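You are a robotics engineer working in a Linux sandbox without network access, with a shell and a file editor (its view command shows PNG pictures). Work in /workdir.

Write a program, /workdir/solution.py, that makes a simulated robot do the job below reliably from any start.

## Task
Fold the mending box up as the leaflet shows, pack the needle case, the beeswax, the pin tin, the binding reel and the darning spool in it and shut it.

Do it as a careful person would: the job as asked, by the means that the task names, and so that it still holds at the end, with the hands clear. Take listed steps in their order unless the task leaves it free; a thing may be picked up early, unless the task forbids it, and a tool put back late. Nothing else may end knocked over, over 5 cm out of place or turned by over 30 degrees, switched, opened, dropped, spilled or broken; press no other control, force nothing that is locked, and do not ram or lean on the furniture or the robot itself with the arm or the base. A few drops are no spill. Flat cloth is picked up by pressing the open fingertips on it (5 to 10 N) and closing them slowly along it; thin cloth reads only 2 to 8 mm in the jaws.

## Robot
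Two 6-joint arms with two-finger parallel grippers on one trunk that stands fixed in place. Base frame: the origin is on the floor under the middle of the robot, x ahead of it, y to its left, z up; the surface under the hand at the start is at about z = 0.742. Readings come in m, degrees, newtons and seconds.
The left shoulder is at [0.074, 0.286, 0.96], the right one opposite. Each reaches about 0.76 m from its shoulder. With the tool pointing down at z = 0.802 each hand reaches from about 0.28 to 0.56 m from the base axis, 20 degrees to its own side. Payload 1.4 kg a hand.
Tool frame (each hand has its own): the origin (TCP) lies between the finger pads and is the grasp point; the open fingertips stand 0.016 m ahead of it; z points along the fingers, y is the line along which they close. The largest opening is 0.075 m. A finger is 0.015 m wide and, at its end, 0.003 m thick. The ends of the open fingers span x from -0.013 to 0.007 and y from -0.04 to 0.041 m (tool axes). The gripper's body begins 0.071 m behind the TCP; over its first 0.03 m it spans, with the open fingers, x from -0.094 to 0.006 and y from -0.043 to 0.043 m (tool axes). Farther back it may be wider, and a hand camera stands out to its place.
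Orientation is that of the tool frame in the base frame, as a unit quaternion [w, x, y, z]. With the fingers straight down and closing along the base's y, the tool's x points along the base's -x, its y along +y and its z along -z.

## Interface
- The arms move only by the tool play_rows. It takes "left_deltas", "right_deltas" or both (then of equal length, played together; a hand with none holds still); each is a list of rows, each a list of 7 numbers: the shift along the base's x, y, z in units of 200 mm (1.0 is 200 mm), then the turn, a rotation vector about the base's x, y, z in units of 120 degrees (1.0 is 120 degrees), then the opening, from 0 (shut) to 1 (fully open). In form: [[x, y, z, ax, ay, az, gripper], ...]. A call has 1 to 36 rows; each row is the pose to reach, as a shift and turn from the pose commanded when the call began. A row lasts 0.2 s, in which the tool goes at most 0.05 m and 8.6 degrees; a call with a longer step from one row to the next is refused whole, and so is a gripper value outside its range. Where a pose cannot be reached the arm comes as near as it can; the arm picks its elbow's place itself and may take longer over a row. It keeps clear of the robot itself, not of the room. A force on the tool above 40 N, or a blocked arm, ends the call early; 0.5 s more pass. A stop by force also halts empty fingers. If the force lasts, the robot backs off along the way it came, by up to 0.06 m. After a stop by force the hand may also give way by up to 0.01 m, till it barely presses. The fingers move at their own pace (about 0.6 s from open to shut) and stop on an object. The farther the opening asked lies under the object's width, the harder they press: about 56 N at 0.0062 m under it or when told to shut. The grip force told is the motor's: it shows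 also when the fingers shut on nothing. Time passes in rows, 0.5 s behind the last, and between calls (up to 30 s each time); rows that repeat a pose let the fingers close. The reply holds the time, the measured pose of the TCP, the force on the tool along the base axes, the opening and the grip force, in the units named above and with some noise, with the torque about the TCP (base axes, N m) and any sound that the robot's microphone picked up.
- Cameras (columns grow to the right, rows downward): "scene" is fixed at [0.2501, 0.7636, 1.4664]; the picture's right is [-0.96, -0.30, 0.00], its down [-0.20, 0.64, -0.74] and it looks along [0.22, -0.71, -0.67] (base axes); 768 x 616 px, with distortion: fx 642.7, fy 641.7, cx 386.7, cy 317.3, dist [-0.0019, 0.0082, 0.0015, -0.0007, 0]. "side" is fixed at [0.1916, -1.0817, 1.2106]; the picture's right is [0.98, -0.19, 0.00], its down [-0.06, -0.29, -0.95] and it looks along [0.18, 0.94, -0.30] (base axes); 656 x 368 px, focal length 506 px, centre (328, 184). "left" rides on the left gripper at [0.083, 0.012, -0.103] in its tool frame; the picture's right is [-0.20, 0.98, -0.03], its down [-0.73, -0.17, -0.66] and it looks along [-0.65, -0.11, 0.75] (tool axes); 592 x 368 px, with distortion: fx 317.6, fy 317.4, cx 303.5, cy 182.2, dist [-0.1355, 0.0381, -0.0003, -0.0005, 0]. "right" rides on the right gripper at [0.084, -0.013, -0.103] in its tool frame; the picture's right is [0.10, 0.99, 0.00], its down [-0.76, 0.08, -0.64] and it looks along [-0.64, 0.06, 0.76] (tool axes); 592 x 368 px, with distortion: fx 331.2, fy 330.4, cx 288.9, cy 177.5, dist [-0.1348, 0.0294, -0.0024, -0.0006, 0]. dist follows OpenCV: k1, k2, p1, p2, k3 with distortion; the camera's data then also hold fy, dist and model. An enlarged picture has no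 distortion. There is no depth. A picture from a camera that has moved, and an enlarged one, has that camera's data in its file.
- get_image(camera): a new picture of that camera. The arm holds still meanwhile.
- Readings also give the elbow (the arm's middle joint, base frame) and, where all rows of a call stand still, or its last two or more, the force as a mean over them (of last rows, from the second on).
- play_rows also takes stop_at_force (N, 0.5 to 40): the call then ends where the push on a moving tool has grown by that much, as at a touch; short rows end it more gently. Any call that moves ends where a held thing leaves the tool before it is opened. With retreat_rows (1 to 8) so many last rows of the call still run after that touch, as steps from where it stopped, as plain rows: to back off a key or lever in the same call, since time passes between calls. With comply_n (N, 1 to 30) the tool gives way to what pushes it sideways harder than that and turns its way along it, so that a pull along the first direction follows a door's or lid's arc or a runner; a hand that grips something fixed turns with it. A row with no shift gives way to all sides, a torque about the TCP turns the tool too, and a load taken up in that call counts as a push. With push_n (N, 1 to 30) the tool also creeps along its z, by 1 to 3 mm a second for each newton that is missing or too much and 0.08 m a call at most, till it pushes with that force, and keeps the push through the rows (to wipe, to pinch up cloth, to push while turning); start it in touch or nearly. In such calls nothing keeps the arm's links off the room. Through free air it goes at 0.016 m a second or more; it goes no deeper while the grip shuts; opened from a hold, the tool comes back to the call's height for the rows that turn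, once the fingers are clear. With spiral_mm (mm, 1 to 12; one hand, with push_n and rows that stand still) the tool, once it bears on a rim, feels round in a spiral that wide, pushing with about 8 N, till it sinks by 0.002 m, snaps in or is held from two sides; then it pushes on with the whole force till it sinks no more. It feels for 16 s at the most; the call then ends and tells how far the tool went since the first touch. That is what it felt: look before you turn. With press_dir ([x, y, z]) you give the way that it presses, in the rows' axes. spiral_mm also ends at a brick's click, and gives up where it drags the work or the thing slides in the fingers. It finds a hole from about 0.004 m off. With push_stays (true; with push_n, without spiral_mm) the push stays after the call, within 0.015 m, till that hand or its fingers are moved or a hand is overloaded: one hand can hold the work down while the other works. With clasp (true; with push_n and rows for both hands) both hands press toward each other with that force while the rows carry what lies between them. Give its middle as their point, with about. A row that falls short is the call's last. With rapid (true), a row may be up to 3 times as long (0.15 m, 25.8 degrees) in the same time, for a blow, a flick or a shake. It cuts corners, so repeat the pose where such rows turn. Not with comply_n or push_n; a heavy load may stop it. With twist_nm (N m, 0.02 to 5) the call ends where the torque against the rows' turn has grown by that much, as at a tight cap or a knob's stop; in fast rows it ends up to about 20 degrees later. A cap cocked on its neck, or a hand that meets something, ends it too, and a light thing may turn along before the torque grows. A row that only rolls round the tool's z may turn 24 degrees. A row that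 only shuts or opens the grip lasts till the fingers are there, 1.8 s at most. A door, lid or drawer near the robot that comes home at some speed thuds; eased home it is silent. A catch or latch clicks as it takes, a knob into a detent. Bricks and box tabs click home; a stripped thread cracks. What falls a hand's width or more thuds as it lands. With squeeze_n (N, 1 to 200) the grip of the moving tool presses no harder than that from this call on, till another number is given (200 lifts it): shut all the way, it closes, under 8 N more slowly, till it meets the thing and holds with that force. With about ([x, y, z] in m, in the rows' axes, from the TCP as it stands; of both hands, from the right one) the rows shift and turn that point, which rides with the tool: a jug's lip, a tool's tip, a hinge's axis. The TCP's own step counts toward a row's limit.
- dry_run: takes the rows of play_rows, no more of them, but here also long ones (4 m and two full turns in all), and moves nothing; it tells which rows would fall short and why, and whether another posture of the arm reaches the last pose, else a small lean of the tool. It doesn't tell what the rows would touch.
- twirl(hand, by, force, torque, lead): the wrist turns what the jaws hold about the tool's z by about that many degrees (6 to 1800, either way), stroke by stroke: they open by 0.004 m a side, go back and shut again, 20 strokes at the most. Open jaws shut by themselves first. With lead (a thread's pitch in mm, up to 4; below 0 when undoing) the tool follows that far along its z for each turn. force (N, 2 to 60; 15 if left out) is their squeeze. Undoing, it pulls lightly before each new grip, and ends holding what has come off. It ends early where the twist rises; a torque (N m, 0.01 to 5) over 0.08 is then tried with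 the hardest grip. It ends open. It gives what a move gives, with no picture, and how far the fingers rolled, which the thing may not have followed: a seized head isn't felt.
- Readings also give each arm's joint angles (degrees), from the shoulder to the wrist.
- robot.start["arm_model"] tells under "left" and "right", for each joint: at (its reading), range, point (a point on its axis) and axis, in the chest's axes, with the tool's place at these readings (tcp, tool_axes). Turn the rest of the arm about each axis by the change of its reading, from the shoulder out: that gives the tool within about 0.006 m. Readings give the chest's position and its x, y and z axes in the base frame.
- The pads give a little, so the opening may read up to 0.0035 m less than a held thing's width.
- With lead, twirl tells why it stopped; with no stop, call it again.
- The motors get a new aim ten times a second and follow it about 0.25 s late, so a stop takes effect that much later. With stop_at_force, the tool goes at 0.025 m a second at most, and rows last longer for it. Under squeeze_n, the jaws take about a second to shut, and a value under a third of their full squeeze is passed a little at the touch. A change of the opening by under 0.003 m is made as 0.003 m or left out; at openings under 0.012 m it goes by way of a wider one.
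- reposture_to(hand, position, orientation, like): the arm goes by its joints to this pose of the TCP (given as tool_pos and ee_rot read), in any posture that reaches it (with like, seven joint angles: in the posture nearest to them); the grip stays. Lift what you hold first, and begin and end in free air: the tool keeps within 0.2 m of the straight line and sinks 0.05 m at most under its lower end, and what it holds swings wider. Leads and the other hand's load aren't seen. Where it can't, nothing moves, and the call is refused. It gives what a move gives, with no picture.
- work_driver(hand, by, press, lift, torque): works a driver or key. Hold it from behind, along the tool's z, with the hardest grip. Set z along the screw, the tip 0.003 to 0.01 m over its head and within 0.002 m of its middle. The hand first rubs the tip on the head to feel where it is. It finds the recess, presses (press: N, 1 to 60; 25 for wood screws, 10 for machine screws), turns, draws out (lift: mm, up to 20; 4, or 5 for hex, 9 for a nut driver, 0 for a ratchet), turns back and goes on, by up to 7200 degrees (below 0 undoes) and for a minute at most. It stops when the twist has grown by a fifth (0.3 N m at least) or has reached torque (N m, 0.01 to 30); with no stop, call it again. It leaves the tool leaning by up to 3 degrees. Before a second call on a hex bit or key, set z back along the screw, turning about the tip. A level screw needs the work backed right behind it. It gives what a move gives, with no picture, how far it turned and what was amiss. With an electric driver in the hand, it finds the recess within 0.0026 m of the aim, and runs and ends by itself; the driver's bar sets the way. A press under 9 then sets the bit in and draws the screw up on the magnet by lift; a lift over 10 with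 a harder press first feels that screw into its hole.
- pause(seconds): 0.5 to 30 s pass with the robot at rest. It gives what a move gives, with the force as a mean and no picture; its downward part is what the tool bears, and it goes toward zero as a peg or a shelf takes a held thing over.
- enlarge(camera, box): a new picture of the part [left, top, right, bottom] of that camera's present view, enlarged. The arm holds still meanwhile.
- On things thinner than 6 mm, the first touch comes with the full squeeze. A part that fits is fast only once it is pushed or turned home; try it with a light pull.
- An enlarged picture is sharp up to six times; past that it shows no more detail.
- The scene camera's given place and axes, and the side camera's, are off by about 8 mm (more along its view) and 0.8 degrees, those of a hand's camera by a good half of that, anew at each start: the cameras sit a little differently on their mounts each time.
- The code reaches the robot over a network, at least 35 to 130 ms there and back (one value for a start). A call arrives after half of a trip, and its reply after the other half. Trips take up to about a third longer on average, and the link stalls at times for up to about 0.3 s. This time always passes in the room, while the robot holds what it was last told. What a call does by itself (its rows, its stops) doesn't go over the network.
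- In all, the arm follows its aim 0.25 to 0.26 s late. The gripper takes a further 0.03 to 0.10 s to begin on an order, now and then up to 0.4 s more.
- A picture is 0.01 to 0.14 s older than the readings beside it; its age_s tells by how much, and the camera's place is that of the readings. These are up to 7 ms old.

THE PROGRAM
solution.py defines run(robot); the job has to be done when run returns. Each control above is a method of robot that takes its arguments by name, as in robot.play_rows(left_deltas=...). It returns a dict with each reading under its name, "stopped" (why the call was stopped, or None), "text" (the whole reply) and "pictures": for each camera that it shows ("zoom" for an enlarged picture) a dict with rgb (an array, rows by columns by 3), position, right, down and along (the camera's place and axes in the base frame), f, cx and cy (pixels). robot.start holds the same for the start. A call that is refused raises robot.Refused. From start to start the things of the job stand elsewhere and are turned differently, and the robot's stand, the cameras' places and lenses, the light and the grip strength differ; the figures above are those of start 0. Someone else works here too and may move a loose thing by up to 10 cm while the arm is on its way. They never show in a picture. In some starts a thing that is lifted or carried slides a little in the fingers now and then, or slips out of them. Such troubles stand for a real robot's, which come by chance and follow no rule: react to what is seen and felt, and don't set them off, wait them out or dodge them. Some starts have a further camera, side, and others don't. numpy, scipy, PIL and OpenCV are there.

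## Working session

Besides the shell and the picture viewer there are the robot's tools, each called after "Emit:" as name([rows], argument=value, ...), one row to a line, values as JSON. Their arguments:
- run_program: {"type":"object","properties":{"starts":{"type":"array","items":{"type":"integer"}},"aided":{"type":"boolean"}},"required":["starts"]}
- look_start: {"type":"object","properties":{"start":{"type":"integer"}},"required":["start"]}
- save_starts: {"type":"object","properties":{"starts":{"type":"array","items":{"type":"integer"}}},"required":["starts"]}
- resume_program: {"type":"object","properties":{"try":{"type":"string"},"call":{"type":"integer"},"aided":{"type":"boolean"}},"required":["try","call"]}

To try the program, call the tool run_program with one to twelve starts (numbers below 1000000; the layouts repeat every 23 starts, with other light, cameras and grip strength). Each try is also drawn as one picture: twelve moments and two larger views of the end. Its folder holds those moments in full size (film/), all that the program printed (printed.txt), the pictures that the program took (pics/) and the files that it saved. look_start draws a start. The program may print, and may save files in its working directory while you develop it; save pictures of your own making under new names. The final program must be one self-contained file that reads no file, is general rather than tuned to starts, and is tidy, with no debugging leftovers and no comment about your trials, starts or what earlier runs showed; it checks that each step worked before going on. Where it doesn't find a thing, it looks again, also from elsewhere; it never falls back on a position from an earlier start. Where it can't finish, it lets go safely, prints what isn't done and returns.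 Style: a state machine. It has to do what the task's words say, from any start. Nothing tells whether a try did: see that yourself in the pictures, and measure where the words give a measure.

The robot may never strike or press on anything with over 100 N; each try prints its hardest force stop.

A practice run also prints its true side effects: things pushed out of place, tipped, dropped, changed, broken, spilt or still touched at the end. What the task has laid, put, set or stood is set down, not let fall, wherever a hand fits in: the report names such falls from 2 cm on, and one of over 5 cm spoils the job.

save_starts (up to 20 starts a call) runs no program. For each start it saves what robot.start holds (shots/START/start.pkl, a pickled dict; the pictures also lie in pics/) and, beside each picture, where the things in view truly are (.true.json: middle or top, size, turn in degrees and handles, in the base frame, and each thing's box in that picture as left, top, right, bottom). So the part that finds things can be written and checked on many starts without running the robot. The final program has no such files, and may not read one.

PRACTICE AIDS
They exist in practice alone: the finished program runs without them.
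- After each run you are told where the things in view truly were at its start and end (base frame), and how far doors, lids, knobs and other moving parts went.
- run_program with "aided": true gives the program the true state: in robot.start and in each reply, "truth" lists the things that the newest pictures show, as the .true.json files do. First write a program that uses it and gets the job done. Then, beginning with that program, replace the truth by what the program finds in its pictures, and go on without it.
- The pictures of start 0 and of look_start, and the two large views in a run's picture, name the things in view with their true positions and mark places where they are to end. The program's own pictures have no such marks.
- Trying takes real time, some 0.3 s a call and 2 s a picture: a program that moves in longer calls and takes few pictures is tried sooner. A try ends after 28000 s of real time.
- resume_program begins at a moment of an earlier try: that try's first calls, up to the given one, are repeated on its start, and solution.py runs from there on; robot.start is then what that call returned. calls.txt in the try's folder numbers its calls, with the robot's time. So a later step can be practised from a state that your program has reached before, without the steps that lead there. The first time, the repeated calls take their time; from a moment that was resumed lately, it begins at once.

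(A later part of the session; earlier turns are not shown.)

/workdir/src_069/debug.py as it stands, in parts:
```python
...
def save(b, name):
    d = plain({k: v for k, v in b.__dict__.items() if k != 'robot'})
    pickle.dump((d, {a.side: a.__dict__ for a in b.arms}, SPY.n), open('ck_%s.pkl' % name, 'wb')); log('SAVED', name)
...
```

```bash
cd /workdir; ls runs | tail -15; ls runs/070_start305 runs/070_start305/film; cat runs/070_start305/printed.txt; wc -l solution.py
```

```text
069_start293
069_start294
069_start295
069_start297
069_start298
070_start299
070_start300
070_start301
070_start302
070_start303
070_start304
070_start305
070_start306
070_start307
070_start308
runs/070_start305:
calls.txt
film
film.png
pics
printed.txt
solution.py

runs/070_start305/film:
00_0s.png
01_37s.png
02_86s.png
03_185s.png
04_294s.png
05_475s.png
06_655s.png
07_814s.png
08_1003s.png
09_1384s.png
10_1705s.png
11_2061s.png
Not done: fold the wings and the flap, shut the lid.
Trouble in trying to fold the wings and the flap: there is no room for the hands.
Trouble in trying to fold the wings and the flap: no free way for the right arm.
2463 solution.py
```

View /workdir/runs/070_start299/film.png

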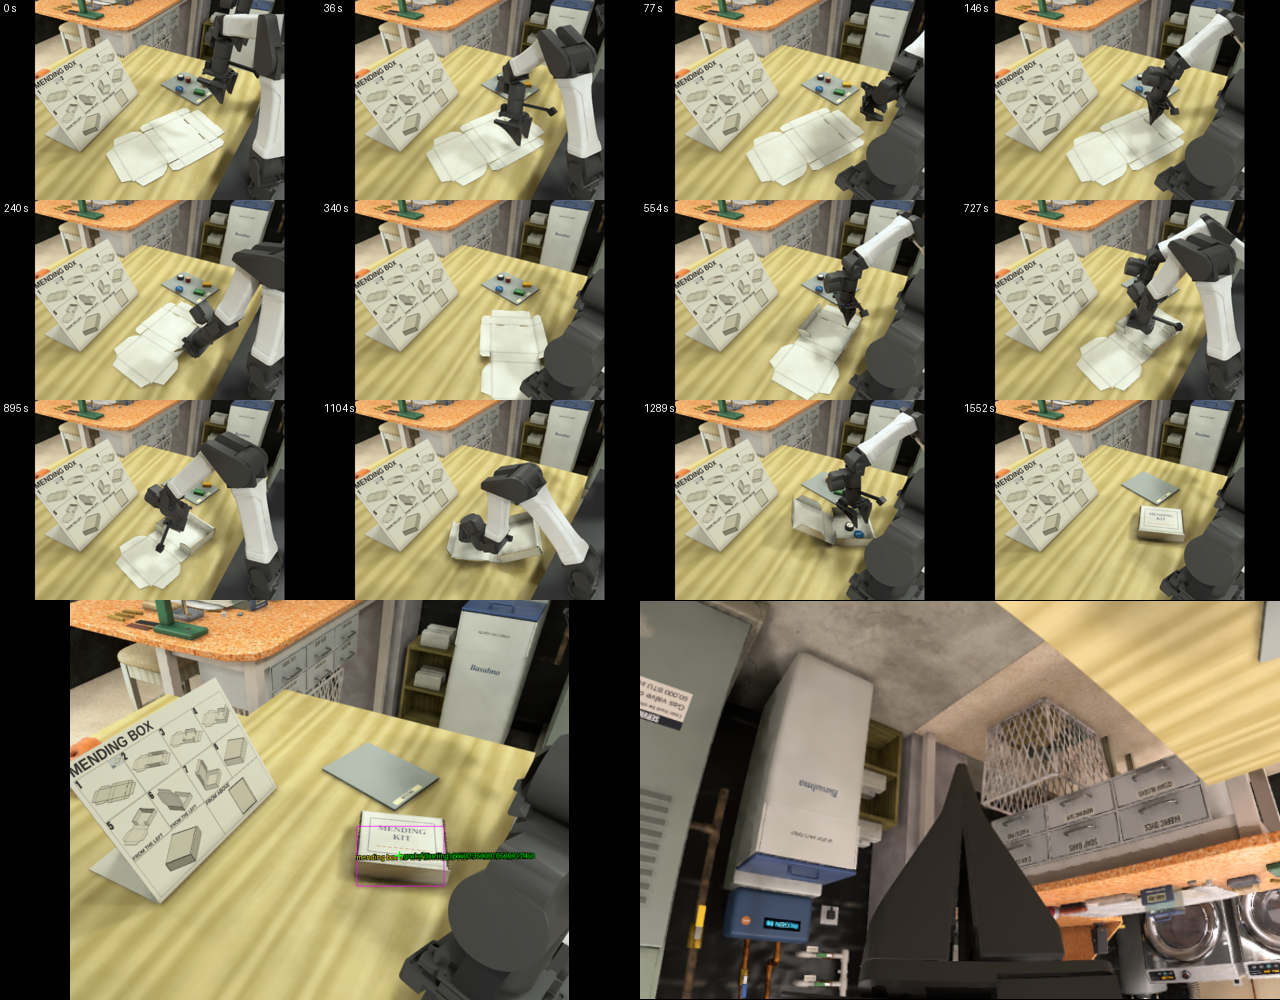

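```bash
cd /workdir; ls runs/070_start300/film runs/070_start302/film runs/070_start307/film | grep 11_; python3 - <<'EOF'
from PIL import Image
import glob
ims=[]
for s in (299,300,301,302,303,304,306,307,308):
    f=sorted(glob.glob(f'runs/070_start{s}/film/11_*'))[0]
    im=Image.open(f); print(s,im.size)
    ims.append(im)
W=640;H=513
m=Image.new('RGB',(W*3,H*3))
for i,im in enumerate(ims):
    m.paste(im.resize((W,H)),((i%3)*W,(i//3)*H))
m.save('/tmp/m.png')
EOF
```

```text
11_1571s.png
11_1596s.png
11_1629s.png
299 (640, 400)
300 (640, 400)
301 (640, 400)
302 (640, 400)
303 (640, 400)
304 (640, 400)
306 (640, 400)
307 (640, 400)
308 (640, 400)
```

View /tmp/m.png

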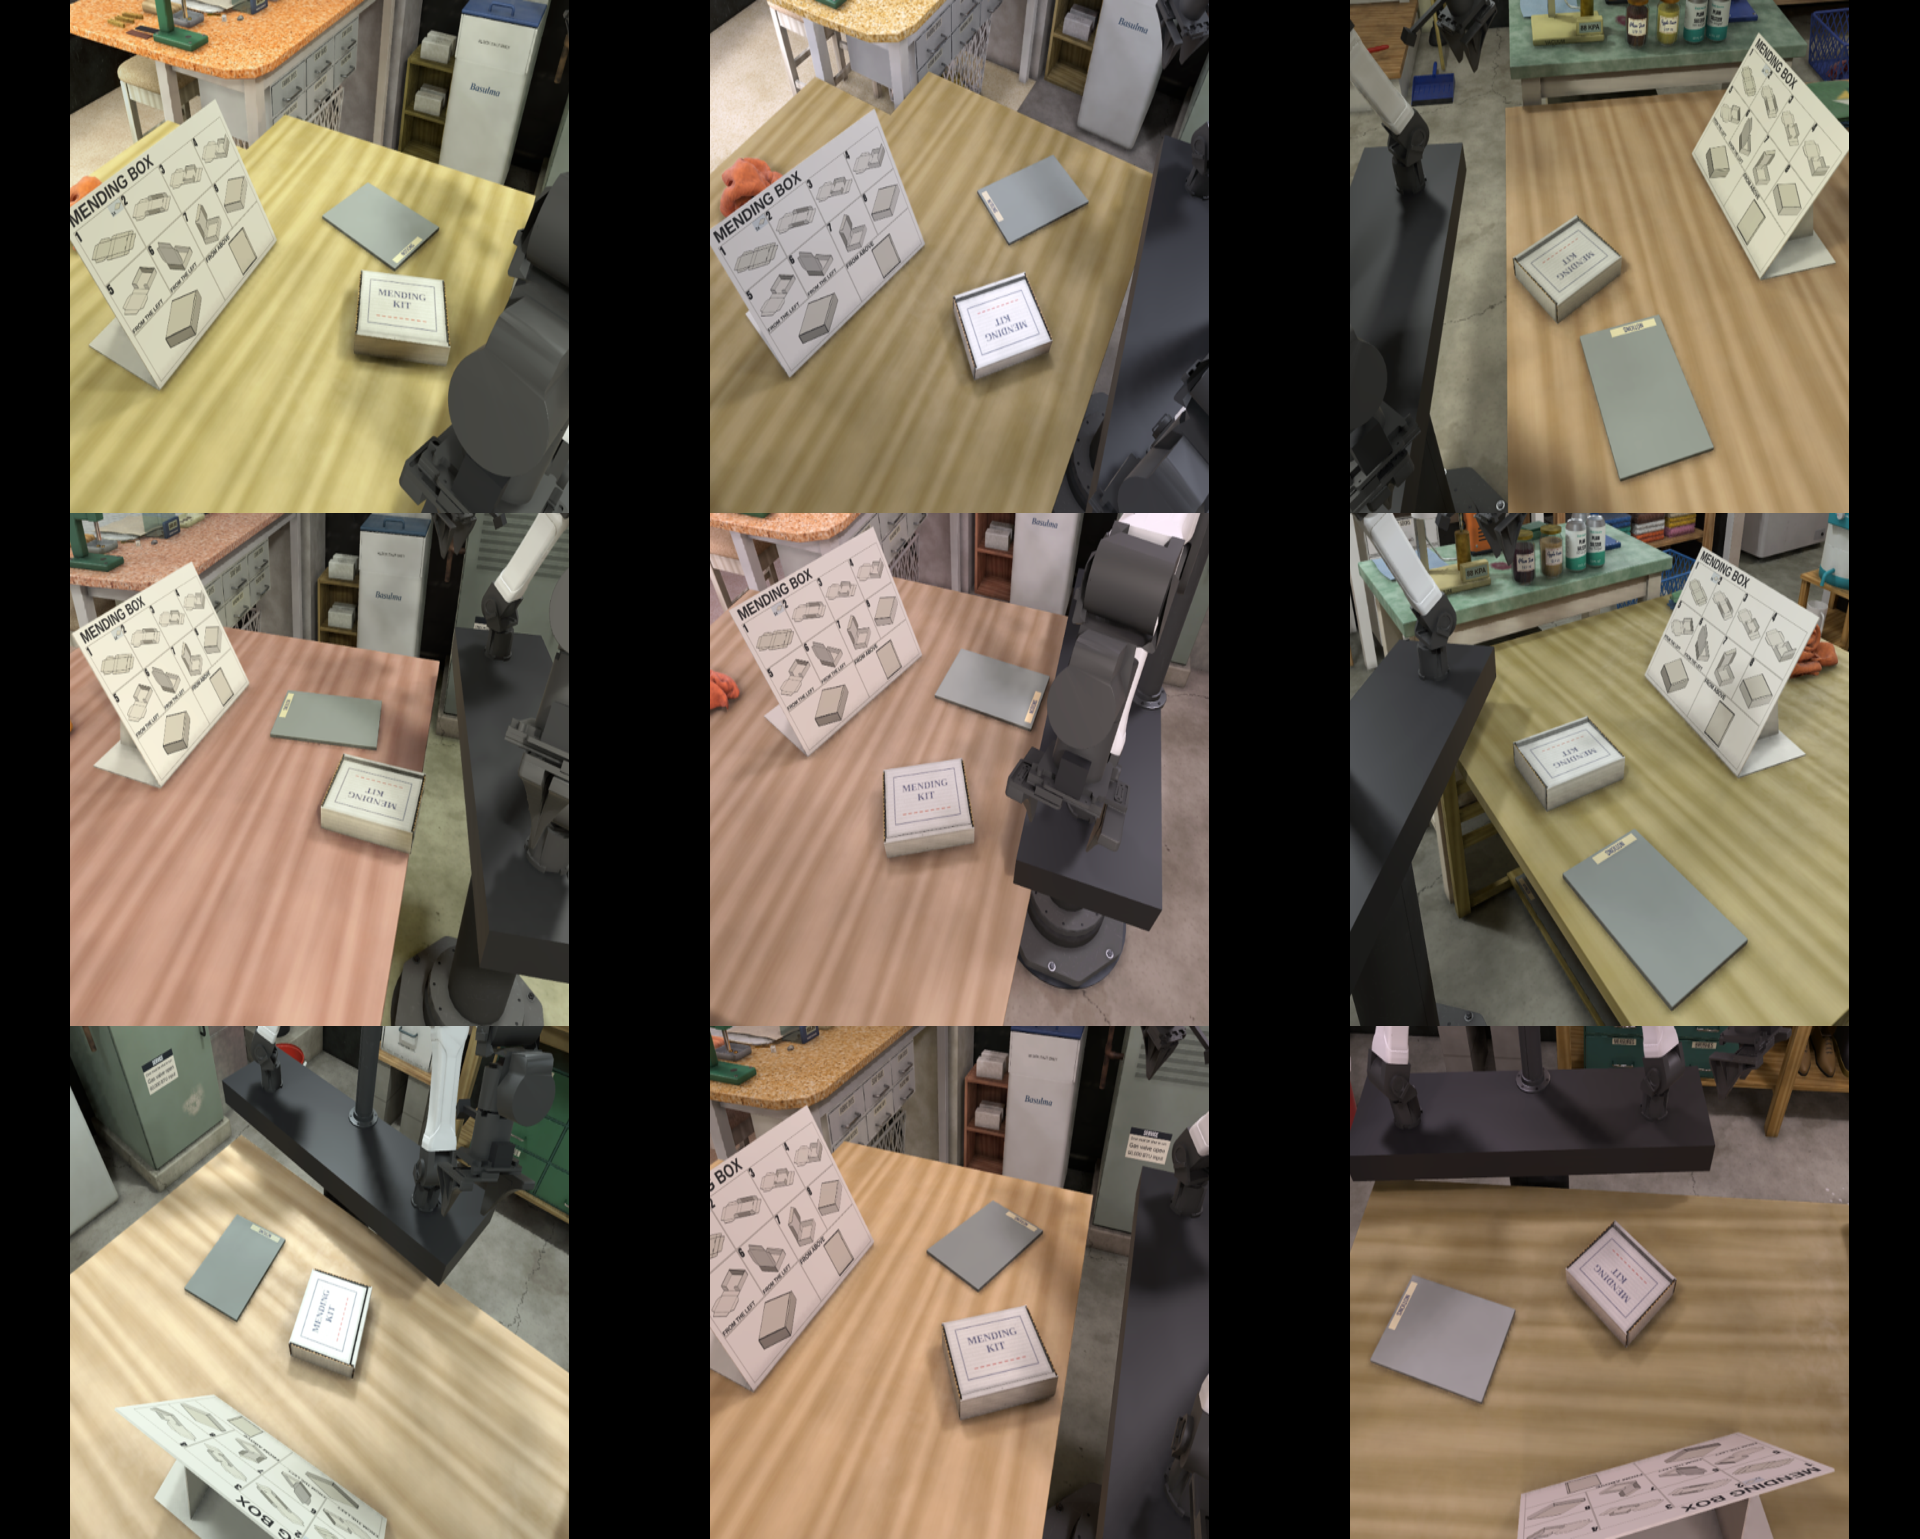

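View /workdir/runs/070_start305/film.png

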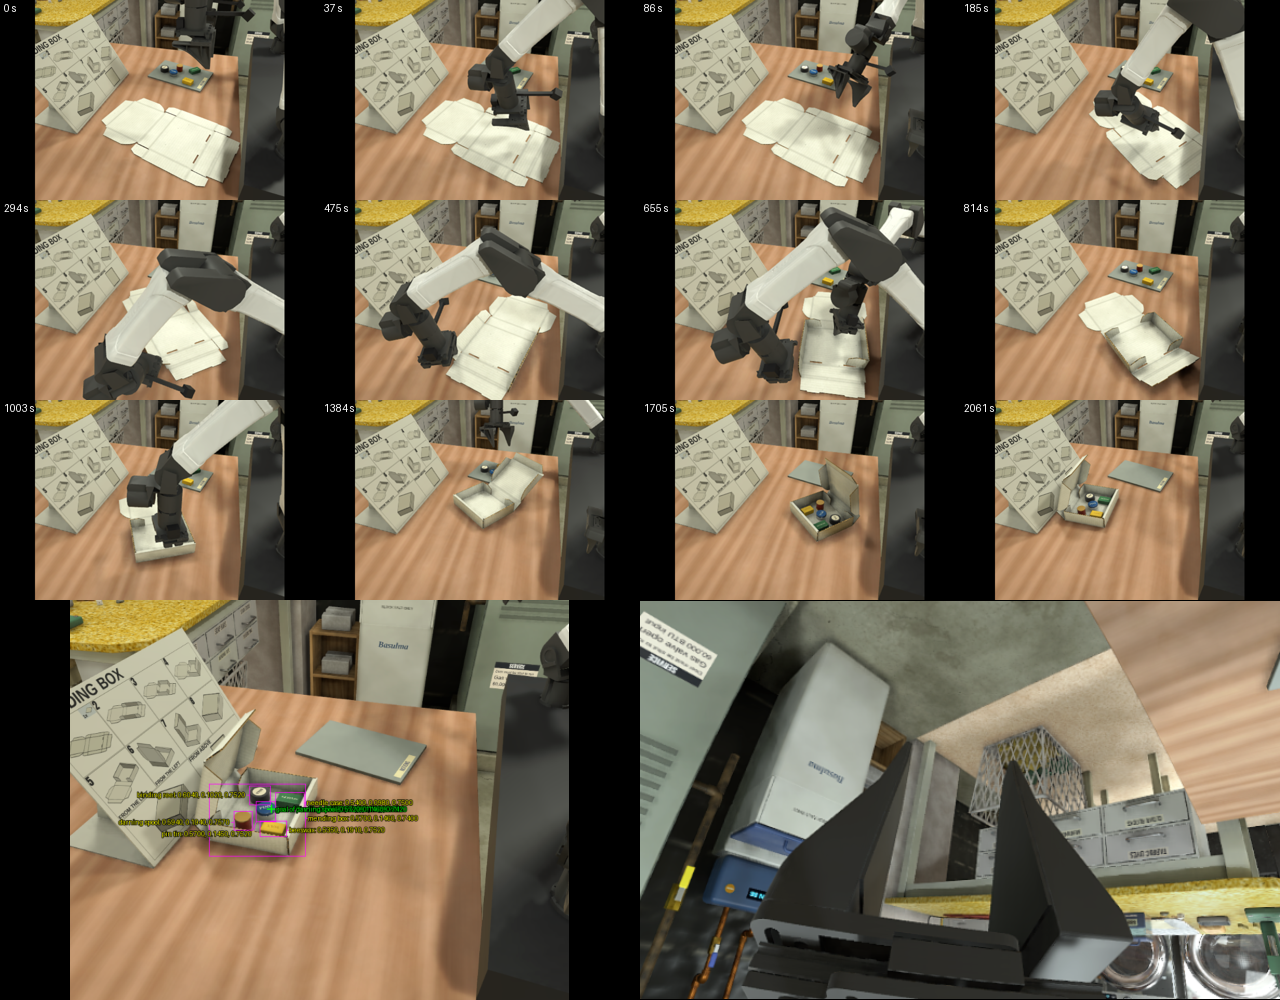

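```bash
cd /workdir; awk 'NR>=880' runs/070_start305/calls.txt | cut -c1-150 | head -200; ls runs/070_start305/pics | tail -60 | tr '\n' ' '
```

```text
880 1543.6 s pause
881 1545.1 s play_rows
882 1547.5 s play_rows
883 1547.6 s enlarge
884 1547.7 s enlarge
885 1549.2 s play_rows
886 1550.0 s play_rows
887 1550.8 s play_rows
888 1551.5 s play_rows
889 1552.3 s play_rows
890 1553.9 s play_rows
891 1557.3 s play_rows
892 1559.1 s play_rows
893 1563.3 s play_rows
894 1563.4 s enlarge
895 1563.5 s enlarge
896 1567.8 s play_rows
897 1567.9 s get_image
898 1569.9 s play_rows
899 1570.6 s play_rows
900 1571.8 s play_rows
901 1574.3 s play_rows
902 1575.9 s pause
903 1577.6 s play_rows
904 1580.5 s play_rows
905 1580.5 s enlarge
906 1580.6 s enlarge
907 1582.1 s play_rows
908 1582.8 s play_rows
909 1583.6 s play_rows
910 1585.0 s play_rows
911 1587.6 s play_rows
912 1589.6 s play_rows
913 1594.8 s play_rows
914 1598.3 s play_rows
915 1598.4 s get_image
916 1602.5 s play_rows
917 1602.6 s enlarge
918 1602.7 s enlarge
919 1611.2 s enlarge
920 1611.3 s enlarge
921 1618.0 s play_rows
922 1618.0 s enlarge
923 1618.1 s enlarge
924 1618.2 s get_image
925 1619.5 s play_rows
926 1620.3 s play_rows
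927 1621.0 s play_rows
928 1621.9 s play_rows
929 1622.7 s play_rows
930 1625.3 s play_rows
931 1628.3 s play_rows
932 1628.4 s enlarge
933 1628.5 s enlarge
934 1628.6 s get_image
935 1630.0 s play_rows
936 1630.8 s play_rows
937 1631.6 s play_rows
938 1632.4 s play_rows
939 1635.2 s play_rows
940 1637.4 s play_rows
941 1638.1 s play_rows
942 1640.1 s play_rows
943 1641.9 s play_rows
944 1643.7 s play_rows
945 1645.2 s play_rows
946 1646.4 s play_rows
947 1647.4 s play_rows
948 1648.2 s play_rows
949 1651.2 s play_rows
950 1651.2 s enlarge
951 1651.4 s enlarge
952 1651.4 s get_image
953 1655.7 s play_rows
954 1656.7 s pause
955 1657.5 s play_rows
956 1657.7 s enlarge
957 1657.8 s enlarge
958 1657.9 s get_image
959 1659.2 s play_rows
960 1660.0 s play_rows
961 1660.7 s play_rows
962 1661.5 s play_rows
963 1663.1 s play_rows
964 1665.7 s play_rows
965 1666.5 s play_rows
966 1667.2 s play_rows
967 1668.4 s play_rows
968 1670.0 s play_rows
969 1670.8 s play_rows
970 1671.5 s play_rows
971 1672.3 s play_rows
972 1673.1 s play_rows
973 1674.3 s play_rows
974 1675.1 s play_rows
975 1675.8 s play_rows
976 1676.6 s play_rows
977 1677.4 s play_rows
978 1678.4 s play_rows
979 1679.9 s play_rows
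980 1681.1 s play_rows
981 1682.6 s play_rows
982 1684.2 s play_rows
983 1692.8 s pause
984 1694.6 s play_rows
985 1697.2 s play_rows
986 1701.2 s play_rows
987 1705.2 s play_rows
988 1705.3 s enlarge
989 1705.4 s enlarge
990 1717.5 s play_rows
991 1717.6 s get_image
992 1751.8 s play_rows
993 1751.8 s enlarge
994 1752.0 s enlarge
995 1752.0 s get_image
996 1753.4 s play_rows
997 1754.2 s play_rows
998 1754.9 s play_rows
999 1755.7 s play_rows
1000 1756.5 s play_rows
1001 1758.7 s play_rows
1002 1760.2 s play_rows
1003 1765.0 s play_rows
1004 1766.2 s play_rows
1005 1767.8 s play_rows
1006 1771.2 s play_rows
1007 1771.4 s enlarge
1008 1771.5 s enlarge
1009 1777.8 s play_rows
1010 1777.9 s enlarge
1011 1778.0 s enlarge
1012 1778.1 s get_image
1013 1779.4 s play_rows
1014 1780.2 s play_rows
1015 1781.2 s play_rows
1016 1781.9 s play_rows
1017 1782.7 s play_rows
1018 1784.7 s play_rows
1019 1786.4 s play_rows
1020 1789.8 s play_rows
1021 1792.0 s play_rows
1022 1793.2 s play_rows
1023 1794.9 s play_rows
1024 1801.2 s play_rows
1025 1805.4 s play_rows
1026 1806.5 s pause
1027 1807.3 s play_rows
1028 1807.4 s enlarge
1029 1807.5 s enlarge
1030 1810.5 s enlarge
1031 1810.6 s enlarge
1032 1814.0 s enlarge
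1033 1814.1 s enlarge
1034 1841.9 s enlarge
1035 1842.0 s enlarge
1036 1872.0 s enlarge
1037 1872.2 s enlarge
1038 1902.2 s enlarge
1039 1902.3 s enlarge
1040 1937.7 s play_rows
1041 1937.8 s enlarge
1042 1937.8 s enlarge
1043 1937.9 s get_image
1044 1939.2 s play_rows
1045 1940.0 s play_rows
1046 1940.8 s play_rows
1047 1942.7 s play_rows
1048 1944.2 s play_rows
1049 1947.1 s play_rows
1050 1949.3 s play_rows
1051 1950.5 s play_rows
1052 1951.9 s play_rows
1053 1956.5 s play_rows
1054 1958.0 s play_rows
1055 1964.5 s play_rows
1056 1964.6 s enlarge
1057 1964.7 s enlarge
1058 1967.1 s enlarge
1059 1967.2 s enlarge
1060 1970.2 s enlarge
1061 1970.3 s enlarge
1062 2000.3 s enlarge
1063 2000.4 s enlarge
1064 2030.5 s enlarge
1065 2030.6 s enlarge
1066 2060.7 s enlarge
1067 2060.8 s enlarge
886_zoom.json 886_zoom.png 890_right.json 890_right.png 903_zoom.json 903_zoom.png 904_zoom.json 904_zoom.png 914_zoom.json 914_zoom.png 915_zoom.json 915_zoom.png 917_zoom.json 917_zoom.png 918_zoom.json 918_zoom.png 919_left.json 919_left.png 929_zoom.json 929_zoom.png 930_zoom.json 930_zoom.png 932_left.json 932_left.png 945_zoom.json 945_zoom.png 946_zoom.json 946_zoom.png 956_zoom.json 956_zoom.png 957_zoom.json 957_zoom.png 959_right.json 959_right.png 967_zoom.json 967_zoom.png 968_zoom.json 968_zoom.png 977_left.json 977_left.png 979_zoom.json 979_zoom.png 980_zoom.json 980_zoom.png 981_zoom.json 981_zoom.png 982_zoom.json 982_zoom.png 985_zoom.json 985_zoom.png 986_zoom.json 986_zoom.png 987_left.json 987_left.png 995_zoom.json 995_zoom.png 996_zoom.json 996_zoom.png 997_right.json 997_right.png 
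```

```bash
cd /workdir; wc -l src/*.py; cat src/job.py
```

```text
   295 src/arm.py
   110 src/base.py
   125 src/bench.py
   148 src/carton.py
    93 src/debug.py
    25 src/e.py
   307 src/hands.py
   220 src/job.py
     3 src/k.py
    19 src/p.py
   177 src/plan.py
     3 src/r.py
   199 src/things.py
   252 src/track.py
    48 src/vision.py
   243 src/watch.py
   363 src/ways.py
    11 src/x.py
  2641 total


# ---------------------------------------------------------------------------------------------
# The job, as a state machine. After every action the next state is read from what was seen.
# ---------------------------------------------------------------------------------------------

POSTURES = [dict(tilt=tilt, bearing=bearing, roll=roll, follow=follow) for tilt, step in ((0, 360), (20, 60), (40, 45))
            for bearing in range(0, 360, step) for roll in range(0, 360, 45) for follow in (0, 0.7)]
State = namedtuple('State', 'task due action tries')


class Job(Hands):
    def __init__(self, robot):
        super().__init__(robot)
        self.ready, self.upset = False, False
        self.squared, self.packed, self.bends, self.tries = set(), set(), {}, Counter()

    def states(self):
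        """The states in the leaflet's order: the task, whether it is still due, its action, and how often that may run."""
        def open_tray(due):
            return lambda: not self.box.locked and due()

        return [State('clear the hands', lambda: self.upset, self.recover, 30),
                State('find the box', lambda: not self.ready, self.prepare, 3),
                State('raise the side walls', open_tray(self.low_sides), self.raise_side, 16),
                State('fold in the ears', self.open_ears, self.fold_ear, 14),
                State('raise the front wall', open_tray(lambda: self.under(14, ['front'])), lambda: self.rock('front', [65], 0), 5),
                State('square the side walls', open_tray(lambda: set(SIDES) - self.squared), self.square_side, 14),
                State('lock the front wall', lambda: not self.box.locked, self.roll_front, 6),
                State('press the tabs home', lambda: self.clicks < 2 and self.tries['press the tabs home'] < 4, self.seat_tabs, 4),
                State('raise the back wall', lambda: self.under(22, ['back']), self.raise_back, 5),
                State('fold the wings and the flap', lambda: self.open_wings() or self.box['flap'] < 42, self.fold_edge, 18),
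                State('pack the items', lambda: len(self.packed) < len(KINDS), self.pack, 20),
                State('spread the side walls', lambda: self.tries['spread the side walls'] < 4 and self.tight_sides(), self.spread_side, 4),
                State('shut the lid', lambda: not self.box.shut, self.shut, 6)]

    def run(self):
        """Go from state to state till nothing is due, or a state has had its tries or runs into the same trouble again and again."""
        troubles = Counter()
        while state := next((state for state in self.states() if state.due()), None):
            if self.tries[state.task] == state.tries or max(troubles.values(), default=0) > 6:
                break
            if self.ready and not self.tries[state.task]: save(self, state.task.split()[0] + '_' + state.task.split()[2])  #D
            self.tries[state.task] += 1
            try:
                state.action()
                self.setbacks *= state.action == self.recover
            except Exception as trouble:
                log('STUCK', state.task, trouble if isinstance(trouble, Stuck) else __import__('traceback').format_exc()); save(self, 'stuck%d' % SPY.n)  #D
                troubles[state.task, str(trouble)] += 1
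                self.upset, self.setbacks = True, self.setbacks + 1
        with suppress(Stuck, self.robot.Refused):
            self.let_go()
        final(self)  #D
        if state:
            print('Not done: %s.' % ', '.join(state.task for state in self.states()[1:] if state.due()))
            print(*('Trouble in trying to %s: %s.' % pair for pair in troubles), sep='\n')
        else:
            print('The box is folded, packed and shut.')

    def under(self, angle, creases):
        return [name for name in creases if self.box[name] < angle]

    def low_sides(self):
        """The side walls that are yet to be raised; one that has just sprung back a little too far gets one more go."""
        return [side for side in SIDES if len(self.under(50, ears_of(side))) == 2
                and self.box[side] < (83 if side in self.worked and self.tries[side] < 3 else 70)]

    def open_ears(self):
        """The ears that are neither folded in nor held by the wall behind them."""
        return [ear for ear in self.under(80, EARS)
                if self.under(40, ['front' if ear.startswith('ear') else 'back']) and ear in self.box.loose]

    def open_wings(self):
        """The wings that are not yet square to the lid; after many goes a little less has to do."""
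        return self.under(82 if self.tries['fold the wings and the flap'] < 11 else 72, WINGS)

    def tight_sides(self):
        """The side walls that lean in so far that a wing might land on them."""
        return [side for side, wing in zip(SIDES, WINGS)
                if self.box[side] > np.interp(self.box[wing], (84, 90), (89.6, 91)) and not self.box.shut]

    def overbend(self, crease, usual, wanted):
        """How far to bend a crease: farther than last time, if it then sprang back a little too far."""
        short, most = wanted - self.box[crease], usual + max(20 - 7 * self.setbacks, 0)
        return np.clip(self.bends.get(crease, 0) + min(short, 10), usual, most) if short < 22 else usual

    def bend(self, steps):
        before, plan = self.box, self.work(steps)
        crease = plan.step.worked[0]
        self.bends[crease] = plan.option.get('angle', 0)
        self.tries[crease] += 1
        if self.box[crease] < min(before[crease] + 5, 60):
            raise Stuck('the crease %s has not bent' % crease)

    def recover(self):
        self.let_go()
        if self.ready:
            self.survey(*self.worked)
        self.upset = False

    def prepare(self):
        self.find_blank()
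        self.map_ground([self.fixed_shot(min(self.fixed))])
        shots = [shot for arm in self.arms for shot in self.calibrate(arm)]
        for y in (0.35, 0.1, -0.1):
            shots += self.view_from(vec(0.42, y, self.table), 0.42)
        self.park(*self.arms)
        self.refind_blank()
        self.map_ground(shots + [self.fixed_shot(min(self.fixed))])
        self.seek_items(KINDS)
        self.ground.mark_board(self.items.values())
        show_ground(self, shots)  #D
        self.ready = True

    def raise_side(self):
        """A flat side wall gives no hold; so one of its ears is lifted first, and the wall swung up by that in two goes."""
        steps = []
        for side in self.low_sides():
            ears = ears_of(side)
            if self.box[side] < 25 and len(self.under(18, ears)) == 2:
                near = [(x, y) for x, y in FLOOR if x * hand_of(side) >= 0 or self.setbacks > 2]  # The blank pivots on a far pin.
                steps += [Step(ear_lift, choices(ear=[ear], flip=FLIPS, misses=[self.tries[ear]]), [ear], pin=(20, near)) for ear in ears]
            else:
                ear = max(ears, key=self.box.angles.get)
                angle, backward, dwell = (85, 0, 0) if self.box[side] < 25 else (152, 12, 10)
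                options = choices(ear=[ear], twist=(0, 12, 24, 36), skew=range(-50, 71, 15), flip=FLIPS, angle=[angle], backward=[backward])
                steps.append(Step(side_fold, options, [side, ear], dwell))
        self.bend(steps)

    def fold_ear(self):
        self.bend([Step(ear_fold, [dict(posture, ear=ear, angle=self.overbend(ear, 153, 89)) for posture in POSTURES],
                        [ear], 8, (12, FLOOR))
                   for ear in self.open_ears()])
        self.squared.clear()

    def rock(self, crease, angles, dwell):
        options = choices(crease=[crease], side=SIDES, along=(40, 28), skew=(0, 10, 20, 30, 38, 42, 46), flip=FLIPS, angle=angles)
        self.bend([Step(rocking, options, [crease], dwell)])

    def raise_back(self):
        self.rock('back', (90, 84, 78), 10)

    def square_side(self):
        steps = [carry_step([side], [], [95], worked=[side], dwell=5) for side in SIDES if side not in self.squared]
        self.squared.update(self.work(steps).step.worked)

    def roll_front(self):
        """The narrow top cannot be told from the inner wall by sight, but it is always the first to bend."""
        curl = self.box['top'] + self.box['inner']
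        top = min(0.9 * curl, 56)
        self.box = self.box.bent(top=top, inner=curl - top)
        self.squared, self.clicks = set(), 0
        options = choices(x=(-30, 0, 30), skew=(-40, -20, 0, 20, 40), flip=FLIPS, tilt=(20, 30, 40))
        try:
            self.work([Step(rolling, options, ['front', 'inner'], pin=(25, list(itertools.product((-50, -25, 0, 25, 50), (10, 35)))))])
        except Cramped:
            self.raise_back()  # With its lid off the table the carton needs less room.

    def seat_tabs(self):
        x, force = [(0, 22), (50, 26), (-50, 26), (0, 30)][self.tries['press the tabs home'] - 1]
        self.work([Step(seating, choices(x=[x], force=[force], skew=(-20, 0, 20), roll=range(0, 360, 30)), ['front'])])

    def fold_edge(self):
        """Wings take two goes, as the wrist cannot turn far enough for one. If a wall has pushed one out again, the first may do."""
        def step(panel, angle, dwell):
            sinks = [0] if self.packed else (0, 20, 40) if panel == 'flap' else (0, 25)
            return Step(edge_fold, choices(panel=[panel], along=(-40, 40), skew=range(-60, 61, 15), flip=FLIPS, twist=(0, 18, 35),
                                           sink=sinks, angle=[angle]), [panel], dwell)

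        steps = [step('flap', self.overbend('flap', 108, 52), 0)] if self.box['flap'] < 42 else []
        for wing in self.open_wings():
            first = self.box[wing] < 30 or self.packed and self.bends.get(wing) == 150
            steps.append(step(wing, 100, 0) if first else step(wing, 150, 10 if self.tries[wing] < 2 else 25))
        self.bend(steps)

    def pack(self):
        """Pack the item that is hardest to reach; after the last one, see that all lie where the lid can shut over them."""
        self.worked, left = (), [name for name in KINDS if name not in self.packed]
        found = set(left) - set(self.seek_items(left)) or set(left) & set(self.items)  # The lid may hide one that was seen before.
        if not found:
            raise Stuck('the %s is nowhere to be seen' % left[0])
        found = sorted(found, key=lambda name: -min(np.linalg.norm(self.items[name].T[:3, 3] - arm.base) for arm in self.arms))
        name = found[self.setbacks // 3 % len(found)]  # Where one item keeps giving trouble, a neighbour may be in the way.
        try:
            self.transfer(name)
        except Cramped:
            if not stowed(self.box, self.items[name]):
                raise
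        self.packed.add(name)
        if len(self.packed) == len(KINDS):
            unseen = self.spot_items(KINDS, self.view_from(self.box.at(0, 0), 0.26))
            if unseen:
                self.seek_items(unseen)
            self.packed = {name for name, item in self.items.items() if stowed(self.box, item)}
            self.survey()

    def spread_side(self):
        self.work([carry_step(self.tight_sides(), [])])

    def shut(self):
        def team_at(*terms):
            if self.box not in stocks:
                stocks[self.box] = [Repertoire(self.box, step) for step in steps]
            return self.duet(stocks[self.box][0], stocks[self.box][1:], *terms)

        stocks, skews = {}, range(-45, 46, 15)
        steps = [Step(lid_push, choices(x=(-30, 0, 30), tilt=(30, 40, 52), bearing=range(120, 241, 20), roll=(-30, 0, 30, 150, 180, 210))),
                 Step(steadying, choices(depth=(8, 10, 13), skew=skews, flip=FLIPS)),
                 Step(tucking, choices(x=(-25, 0, 25), skew=skews, flip=FLIPS))]
        push, hold, tuck = self.arrange(team_at)
        self.worked = ('back', 'lid', 'flap')
        self.lower_lid(push, hold)
        self.tuck_flap(push, tuck)
        self.survey(*self.worked)


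def run(robot):
    robot = spy(robot)  #D
    Job(robot).run()
```

```bash
cd /workdir; cat src/hands.py
```

```text
# ---------------------------------------------------------------------------------------------
# Carrying out the steps
# ---------------------------------------------------------------------------------------------

# worked: the creases that it bends. dwell: seconds to hold the bend. pin: the other hand's force, and where it may press.
Step = namedtuple('Step', 'script options worked dwell pin', defaults=((), 0, None))
FLIPS = (1, -1)
WIDTHS = dict(grip=(1, 13), press=(1, 28), nip=(24, 43))
FLOOR = list(itertools.product((-60, 0, 60), (-45, 0, 45)))
SLOTS = [(0, 2), (-46, -27), (46, -27), (-46, 31), (46, 31)]
SPARE_SLOTS = [(0, -27), (0, 31), (-46, 2), (46, 2)]


def carry_step(panels, route, angles=(0,), **more):
    return Step(carrying, choices(panel=panels, along=(-40, 0, 40), angle=angles, skew=(-45, -20, 0, 20, 45),
                                  flip=FLIPS, route=[route]), **more)


class Hands(Planner):
    def __init__(self, robot):
        super().__init__(robot)
        self.worked = ()

    def way(self, plan):
        return plan.step.script(self.box, **plan.option)[0]

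    def arrange(self, team_at):
        """The plans that `team_at` gives, after sliding the carton to where it gives good ones if need be."""
        for moves in range(7):
            team = team_at(np.eye(4), -1, 9)
            if worth(team) > (0.3 if moves == 0 else 0.15 - 0.15 * moves):
                return team
            plan = self.slide_plan(team_at, True) or not self.box.locked and self.slide_plan(team_at, False)
            if not plan:
                break
            self.perform(plan)
        if plan:
            raise Stuck('the box does not get to where the hands can work on it')
        if not team:
            raise Cramped('there is no room for the hands')
        return team

    def slide_plan(self, team_at, turning):
        """A plan for sliding the carton as far toward a better place as one hold allows, or None. It takes a grip to turn it."""
        def steps(route):
            if turning:
                return (carry_step(walls, route, [0] + [angle for angle in (50, 66) if any(box[wall] < angle for wall in walls)]),
                        Step(towing, choices(ear=ears, tilt=(0, -20, 20), flip=FLIPS, route=[route])))
            return Step(dragging, choices(spot=FLOOR[::2], tilt=(10, 35), bearing=range(0, 360, 90),
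                                          roll=range(0, 360, 90), route=[route])),

        box = self.box
        walls = [side for side in SIDES if box[side] > 25] + ['front'] * box.locked
        ears = [ear for ear in EARS if 18 < box[ear] < 50 and box[PANELS[ear]['parent']] < 6]
        route = self.better_place(team_at, turning) if walls or ears or not turning else []
        for least, length in itertools.product((0.3, -0.3), range(len(route), 0, -1)):
            for step in steps(route[:length]):
                plan = self.plan(Repertoire(box, step), least=least)
                if plan:
                    return plan

    def work(self, steps):
        """Do whichever of these steps comes easiest."""
        def team_at(*terms):
            if self.box not in stocks:
                stocks[self.box] = [Repertoire(self.box, step) for step in steps]
            return best_team([self.plan(stock, *terms)] for stock in stocks[self.box])

        stocks = {}
        plan, = self.arrange(team_at)
        self.perform(plan)
        return plan

    def approach(self, plan):
        """Bring the hand to its first station, and give its way for the carton as it is seen from there."""
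        log('==', plan.step.script.__name__, plan.arm.side, *['%s=%s' % kv for kv in plan.option.items() if kv[0] not in ('route', 'item', 'others')], plan.merit)  #D
        first = self.way(plan)[0]
        self.travel(plan.arm, plan.arm.reach(first.T), first.gap)
        self.glance(plan.arm)
        return self.way(plan)

    def go(self, arm, way, *phases, speed=0.06, **options):
        self.follow({arm: [(s.T, s.gap, s.push) for s in way if s.phase in phases]}, speed, **options)

    def bear(self, arm, stations, leeway=0.018):
        """Push through the stations, with as much force as it takes to keep up with them."""
        extra = 0
        for s in stations:
            usual, way = np.linalg.norm(s.push), unit(s.push)
            for _ in range(4):
                force = usual + np.clip(extra, -usual, 5)
                self.move(arm, shifted(s.T, GIVE * force * way), gap=s.gap, push=force * way, speed=0.04)
                lag = apply(arm.aim, TIP) - arm.tip
                extra = force - usual + 230 * lag @ way
                if lag @ way < 3 * MM or force == usual + 5:
                    break
            trace(self, arm, s)  #D
            if lag @ way > leeway or lag @ way > 3 * MM and np.linalg.norm(lag) > 0.018:
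                raise Stuck('the card is jammed')

    def lock(self, arm, stations):
        """Work the pinched double wall shut over the floor, then drag it down until its tabs click. The other hand holds against it."""
        def strain(s):
            counter = pinning - 0.3 * s.push * (1, 1, 0)
            self.follow({arm: [(shifted(s.T, GIVE * s.push), s.gap, s.push)], other: [(other.aim, 0.0, counter)]})
            self.take(self.robot.pause(seconds=0.8))

        other = self.other(arm)
        pinning = other.push
        for down in (2, -10, 12, -10, 12, 0):
            strain(stations[0]._replace(gap=0.0, push=self.box.along(0, -15, -down)))
            if arm.width < 0.011:
                break
        if not 0.006 < arm.width < 0.011:
            raise Stuck('the double wall does not close')
        for s in stations:
            if self.clicks < 2:
                strain(s)
                trace(self, arm, s)  #D
        strain(stations[0]._replace(push=np.zeros(3)))

    def perform(self, plan):
        """Carry out a plan for one hand, and see what has come of it."""
        arm, other, step = plan.arm, self.other(plan.arm), plan.step
        if not step.pin:
            self.park(other, clear_of=[plan.swept])
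        else:
            self.park(arm, clear_of=[other.balls(other.reach(plan.pin), 0.0)])
            self.travel(other, other.reach(shifted(plan.pin, 0.04 * UP)), 0.0)
            self.move(other, shifted(plan.pin, 0.004 * UP), speed=0.05)
            self.move(other, push=-step.pin[0] * UP)
        way, self.worked = self.approach(plan), step.worked
        try:
            for phase in dict.fromkeys(s.phase for s in way[1:]):
                part = [s for s in way if s.phase == phase]
                if phase in ('bend', 'raise', 'roll') and part[0].push.any():
                    self.bear(arm, part)
                elif phase == 'nip':
                    self.move(arm, gap=0.0, squeeze_n=6)
                    self.take(self.robot.pause(seconds=1))
                elif phase == 'tow':
                    self.move(arm, *[s.T for s in part], speed=0.06)
                elif phase == 'lock':
                    self.lock(arm, part)
                else:
                    self.go(arm, way, phase, speed=0.03 if phase in ('meet', 'grip', 'press') else 0.06,
                            squeeze_n=6 if step.script is towing and phase != 'leave' else 200)
                    if phase in ('grip', 'bend', 'lift', 'press'): trace(self, arm, part[-1])  #D
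                if phase == 'near':
                    self.settle(arm)
                if phase == 'drag':
                    unloaded = arm.bias
                    self.settle(arm, within=3 * MM, free={arm: np.eye(3)[:2]})
                    arm.bias = unloaded
                if phase in WIDTHS and not WIDTHS[phase][0] < arm.width / MM < WIDTHS[phase][1]:
                    raise Stuck('the fingers missed the card')
                if phase in ('bend', 'carry') and step.dwell:
                    self.take(self.robot.pause(seconds=step.dwell))
        finally:
            reached = min(reversed(part), key=lambda s: np.dot(apart(s.T, arm.T), (1, 0.1))).box
            self.adopt(reached if step.script in (carrying, towing, dragging) else reached.placed(self.box.T))
        if step.pin:
            self.park(arm)
            self.move(other)
            self.move(other, shifted(other.aim, 0.04 * UP))
        self.survey(*step.worked)

    def let_go(self):
        """Put back whatever is held, and take both hands away from the work; one that pins the carton goes last."""
        if self.source and self.source[0].width > 0.012:
            arm, way = self.source
            self.travel(arm, arm.reach(way[0].T))
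            self.move(arm, way[2].T)
        self.source = None
        for arm in sorted(self.arms, key=lambda arm: (arm.width < MM, -arm.push[2])):
            if self.clearances(arm, arm.q[None], arm.width).min() < 0.03:
                play = 0.04 if 'inner' in self.worked else 0.016  # A wall that is half rolled follows the opening fingers.
                gap = min(arm.width + play, OPEN) if arm.width > MM else 0.0
                with suppress(Stuck):
                    self.play({arm: [(arm.q, gap, np.zeros(3))]}, 0.05, squeeze_n=200)
                ways = [np.clip(arm.reach(shifted(backed(arm.T, back), (ahead, 0, up))), arm.low, arm.high)
                        for back, ahead, up in ((0.055, 0, 0), (0.035, 0, 0.025), (0, 0, 0.055), (0, 0.03, 0.055))]
                room = [np.minimum(self.clearances(arm, np.linspace(arm.q, q, 8), gap), 0.01).sum() for q in ways]
                self.play({arm: [(ways[np.argmax(room)], gap, np.zeros(3))]}, 0.07)
            self.park(arm)

    def transfer(self, name, looks=3):
        """Take an item from wherever it is and set it down in the carton. Where the hand finds it elsewhere, it plans again."""
        def pairs(box):
            grips = [range(0, 360, 15)] if item.round else [(0, 180), (90, 270)]
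            for tilt, yaws in itertools.product((0, 15, -15, 30, -30, 42, -42), grips):
                pick = Repertoire(box, Step(picking, choices(item=[item], yaw=yaws, tilt=[tilt], play=(18, 10), others=[others()])))
                picks = list(filter(None, (self.plan(pick, arms=[arm]) for arm in self.arms)))
                options = choices(item=[item], yaw=yaws[:1], tilt=[tilt], slot=slots, turn=range(0, 360, 30), others=[others()])
                yield from itertools.product(picks, [Repertoire(self.box, Step(stowing, options))] if picks else [])

        def team_at(M, least, enough):
            """For a new place the picks are planned as if the carton were gone, and it has to keep clear of them."""
            stays = np.allclose(M, np.eye(4))
            if (self.box, stays) not in stocks:
                stocks[self.box, stays] = list(pairs(self.box if stays else self.box.placed(shifted(self.box.T, (9, 0, 0)))))
            return best_team([pick, self.plan(stock, M, least, enough, [pick.arm])] for pick, stock in stocks[self.box, stays]
                             if pick.merit > least and (stays or panel_gaps(M @ self.box.stack, pick.swept).min() > 0.025))

        def others():
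            return [other for other in self.items.values() if other.name != name]

        item, stocks, slots = self.items[name], {}, SLOTS + SPARE_SLOTS * (self.setbacks > 1)
        self.mind(but=name)
        pick, stow = self.arrange(team_at)
        arm, way = pick.arm, self.way(pick)
        log('== pack', name, arm.side, *['%s=%s' % kv for p in (pick, stow) for kv in p.option.items() if kv[0] not in ('item', 'others')], pick.merit, stow.merit)  #D
        self.park(self.other(arm), clear_of=[pick.swept, stow.swept])
        self.travel(arm, arm.reach(way[0].T), way[0].gap)
        shot = self.hand_shot(arm)
        unseen = self.spot_items([name], [shot]) and self.spot_items([name], self.views_of(item.T[None, :3, 3], 0.11))
        self.mind(but=name)
        seen = self.items[name]
        turn = wrap(2 * (heading(seen.T) - heading(item.T))) / 2
        elsewhere = apart(seen.T, item.T)[0] > 0.012 or abs(turn) > 15 * DEG and not item.round
        if elsewhere and looks > 1:
            return self.transfer(name, looks - 1)
        if elsewhere or unseen and shot.covers(item.balls[:, :3], shot.T).mean() > 0.9:
            raise Stuck('the %s has been moved' % name)
        seen = seen.placed(pose(rot(UP * turn * (not item.round)) @ item.T[:3, :3], (*seen.T[:2, 3], item.T[2, 3])))
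        way = picking(self.box, **{**pick.option, 'item': seen})[0]
        self.go(arm, way, 'near')
        self.settle(arm)
        self.go(arm, way, 'meet', speed=0.04)
        self.settle(arm, within=1.5 * MM)
        self.move(arm, gap=0.0, squeeze_n=14)
        self.take(self.robot.pause(seconds=1))
        log('  grip', arm.width / MM, seen.size / MM)  #D
        if arm.width < 0.012:
            raise Stuck('the fingers missed the %s' % name)
        self.source = arm, way
        self.go(arm, way, 'lift')
        self.travel(arm, arm.reach(self.way(stow)[0].T), margin=0.02)
        self.glance()
        over, near, down, _ = self.way(stow)
        self.move(arm, over.T, near.T, speed=0.06)
        self.settle(arm)
        self.move(arm, shifted(down.T, -3 * MM * UP), speed=0.03)
        if arm.width < 0.012:
            raise Stuck('the %s has slipped out' % name)
        self.source = None
        self.move(arm, gap=arm.width + 9 * MM, speed=0.01)
        self.items[name] = item.placed(self.box.T @ pose(rot(UP * stow.option['turn'] * DEG), vec(*stow.option['slot'], 1.5) * MM))
        self.move(arm, over.T, speed=0.06, squeeze_n=200)
        self.mind()

    def lower_lid(self, push, hold):
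        """One hand steadies the tray while the other brings the lid over until its wings are between the walls."""
        self.park(push.arm, clear_of=[hold.swept])
        steady = self.approach(hold)
        self.go(hold.arm, steady, 'near')
        self.settle(hold.arm)
        self.go(hold.arm, steady, 'meet', 'hold', speed=0.03)
        way = self.approach(push)
        self.go(push.arm, way, 'near')
        self.settle(push.arm)
        self.bear(push.arm, [s for s in way if s.phase == 'raise'])
        try:
            self.bear(push.arm, [s for s in way if s.phase == 'lower'], 6 * MM)
            self.box = self.box.bent(back=90, lid=58)
        except Stuck:  # A wing that lands on a wall stops the lid, which is then eased open again.
            self.go(push.arm, way[::-1], 'raise', 'near')
            self.box = self.box.bent(back=48, lid=16)
            raise
        finally:
            self.go(hold.arm, steady, 'leave', speed=0.03)

    def tuck_flap(self, push, tuck):
        """The second hand takes over the lid, and tucks the flap in while the first stands behind the carton."""
        one, two = push.arm, tuck.arm
        result = find_carton(self.box, self.views_of(self.box.outline(), 0.02) + [self.hand_shot(two)], 0.016, 6, ['lid'])
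        check_box(self, result, [], self.box, 'lowered', [])  #D
        if share(result.found)[0] > 50 and share(result.found)[1] > 0.5:
            self.adopt(self.box.placed(result.box.T))
        two.bias = np.zeros(3)
        way, behind = self.approach(tuck), self.way(push)
        self.go(two, way, 'near')
        self.settle(two)
        self.go(two, way, 'hold', speed=0.03)
        self.go(one, behind, 'round')
        self.settle(one)
        brace, = (s.T for s in behind if s.phase == 'brace')
        self.move(one, brace, speed=0.03)
        back, unloaded = self.box.along(0, 1), (one.bias, two.bias)
        for s in way:
            if s.phase == 'free':
                one.bias, two.bias = unloaded
            if s.phase in ('tuck', 'free', 'shut', 'press'):
                counter = -back * max(s.push @ back, 0)
                self.follow({two: [(shifted(s.T, GIVE * s.push), s.gap, s.push)],
                             one: [(shifted(brace, GIVE * counter), 0.0, counter)]}, 0.03)
                if s.phase == 'tuck':
                    self.settle(one, two, within=1.5 * MM, free={one: [back], two: [back, UP]})
                trace(self, two, s)  #D
                if s.phase == 'shut' and (apply(two.aim, TIP) - two.tip) @ UP > 6 * MM:
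                    raise Stuck('the lid has got away')
        self.take(self.robot.pause(seconds=8))
        self.go(one, behind, 'leave')
        self.go(two, way, 'ease', 'leave')
        self.box = self.box.bent(back=88, lid=93, flap=86)
```

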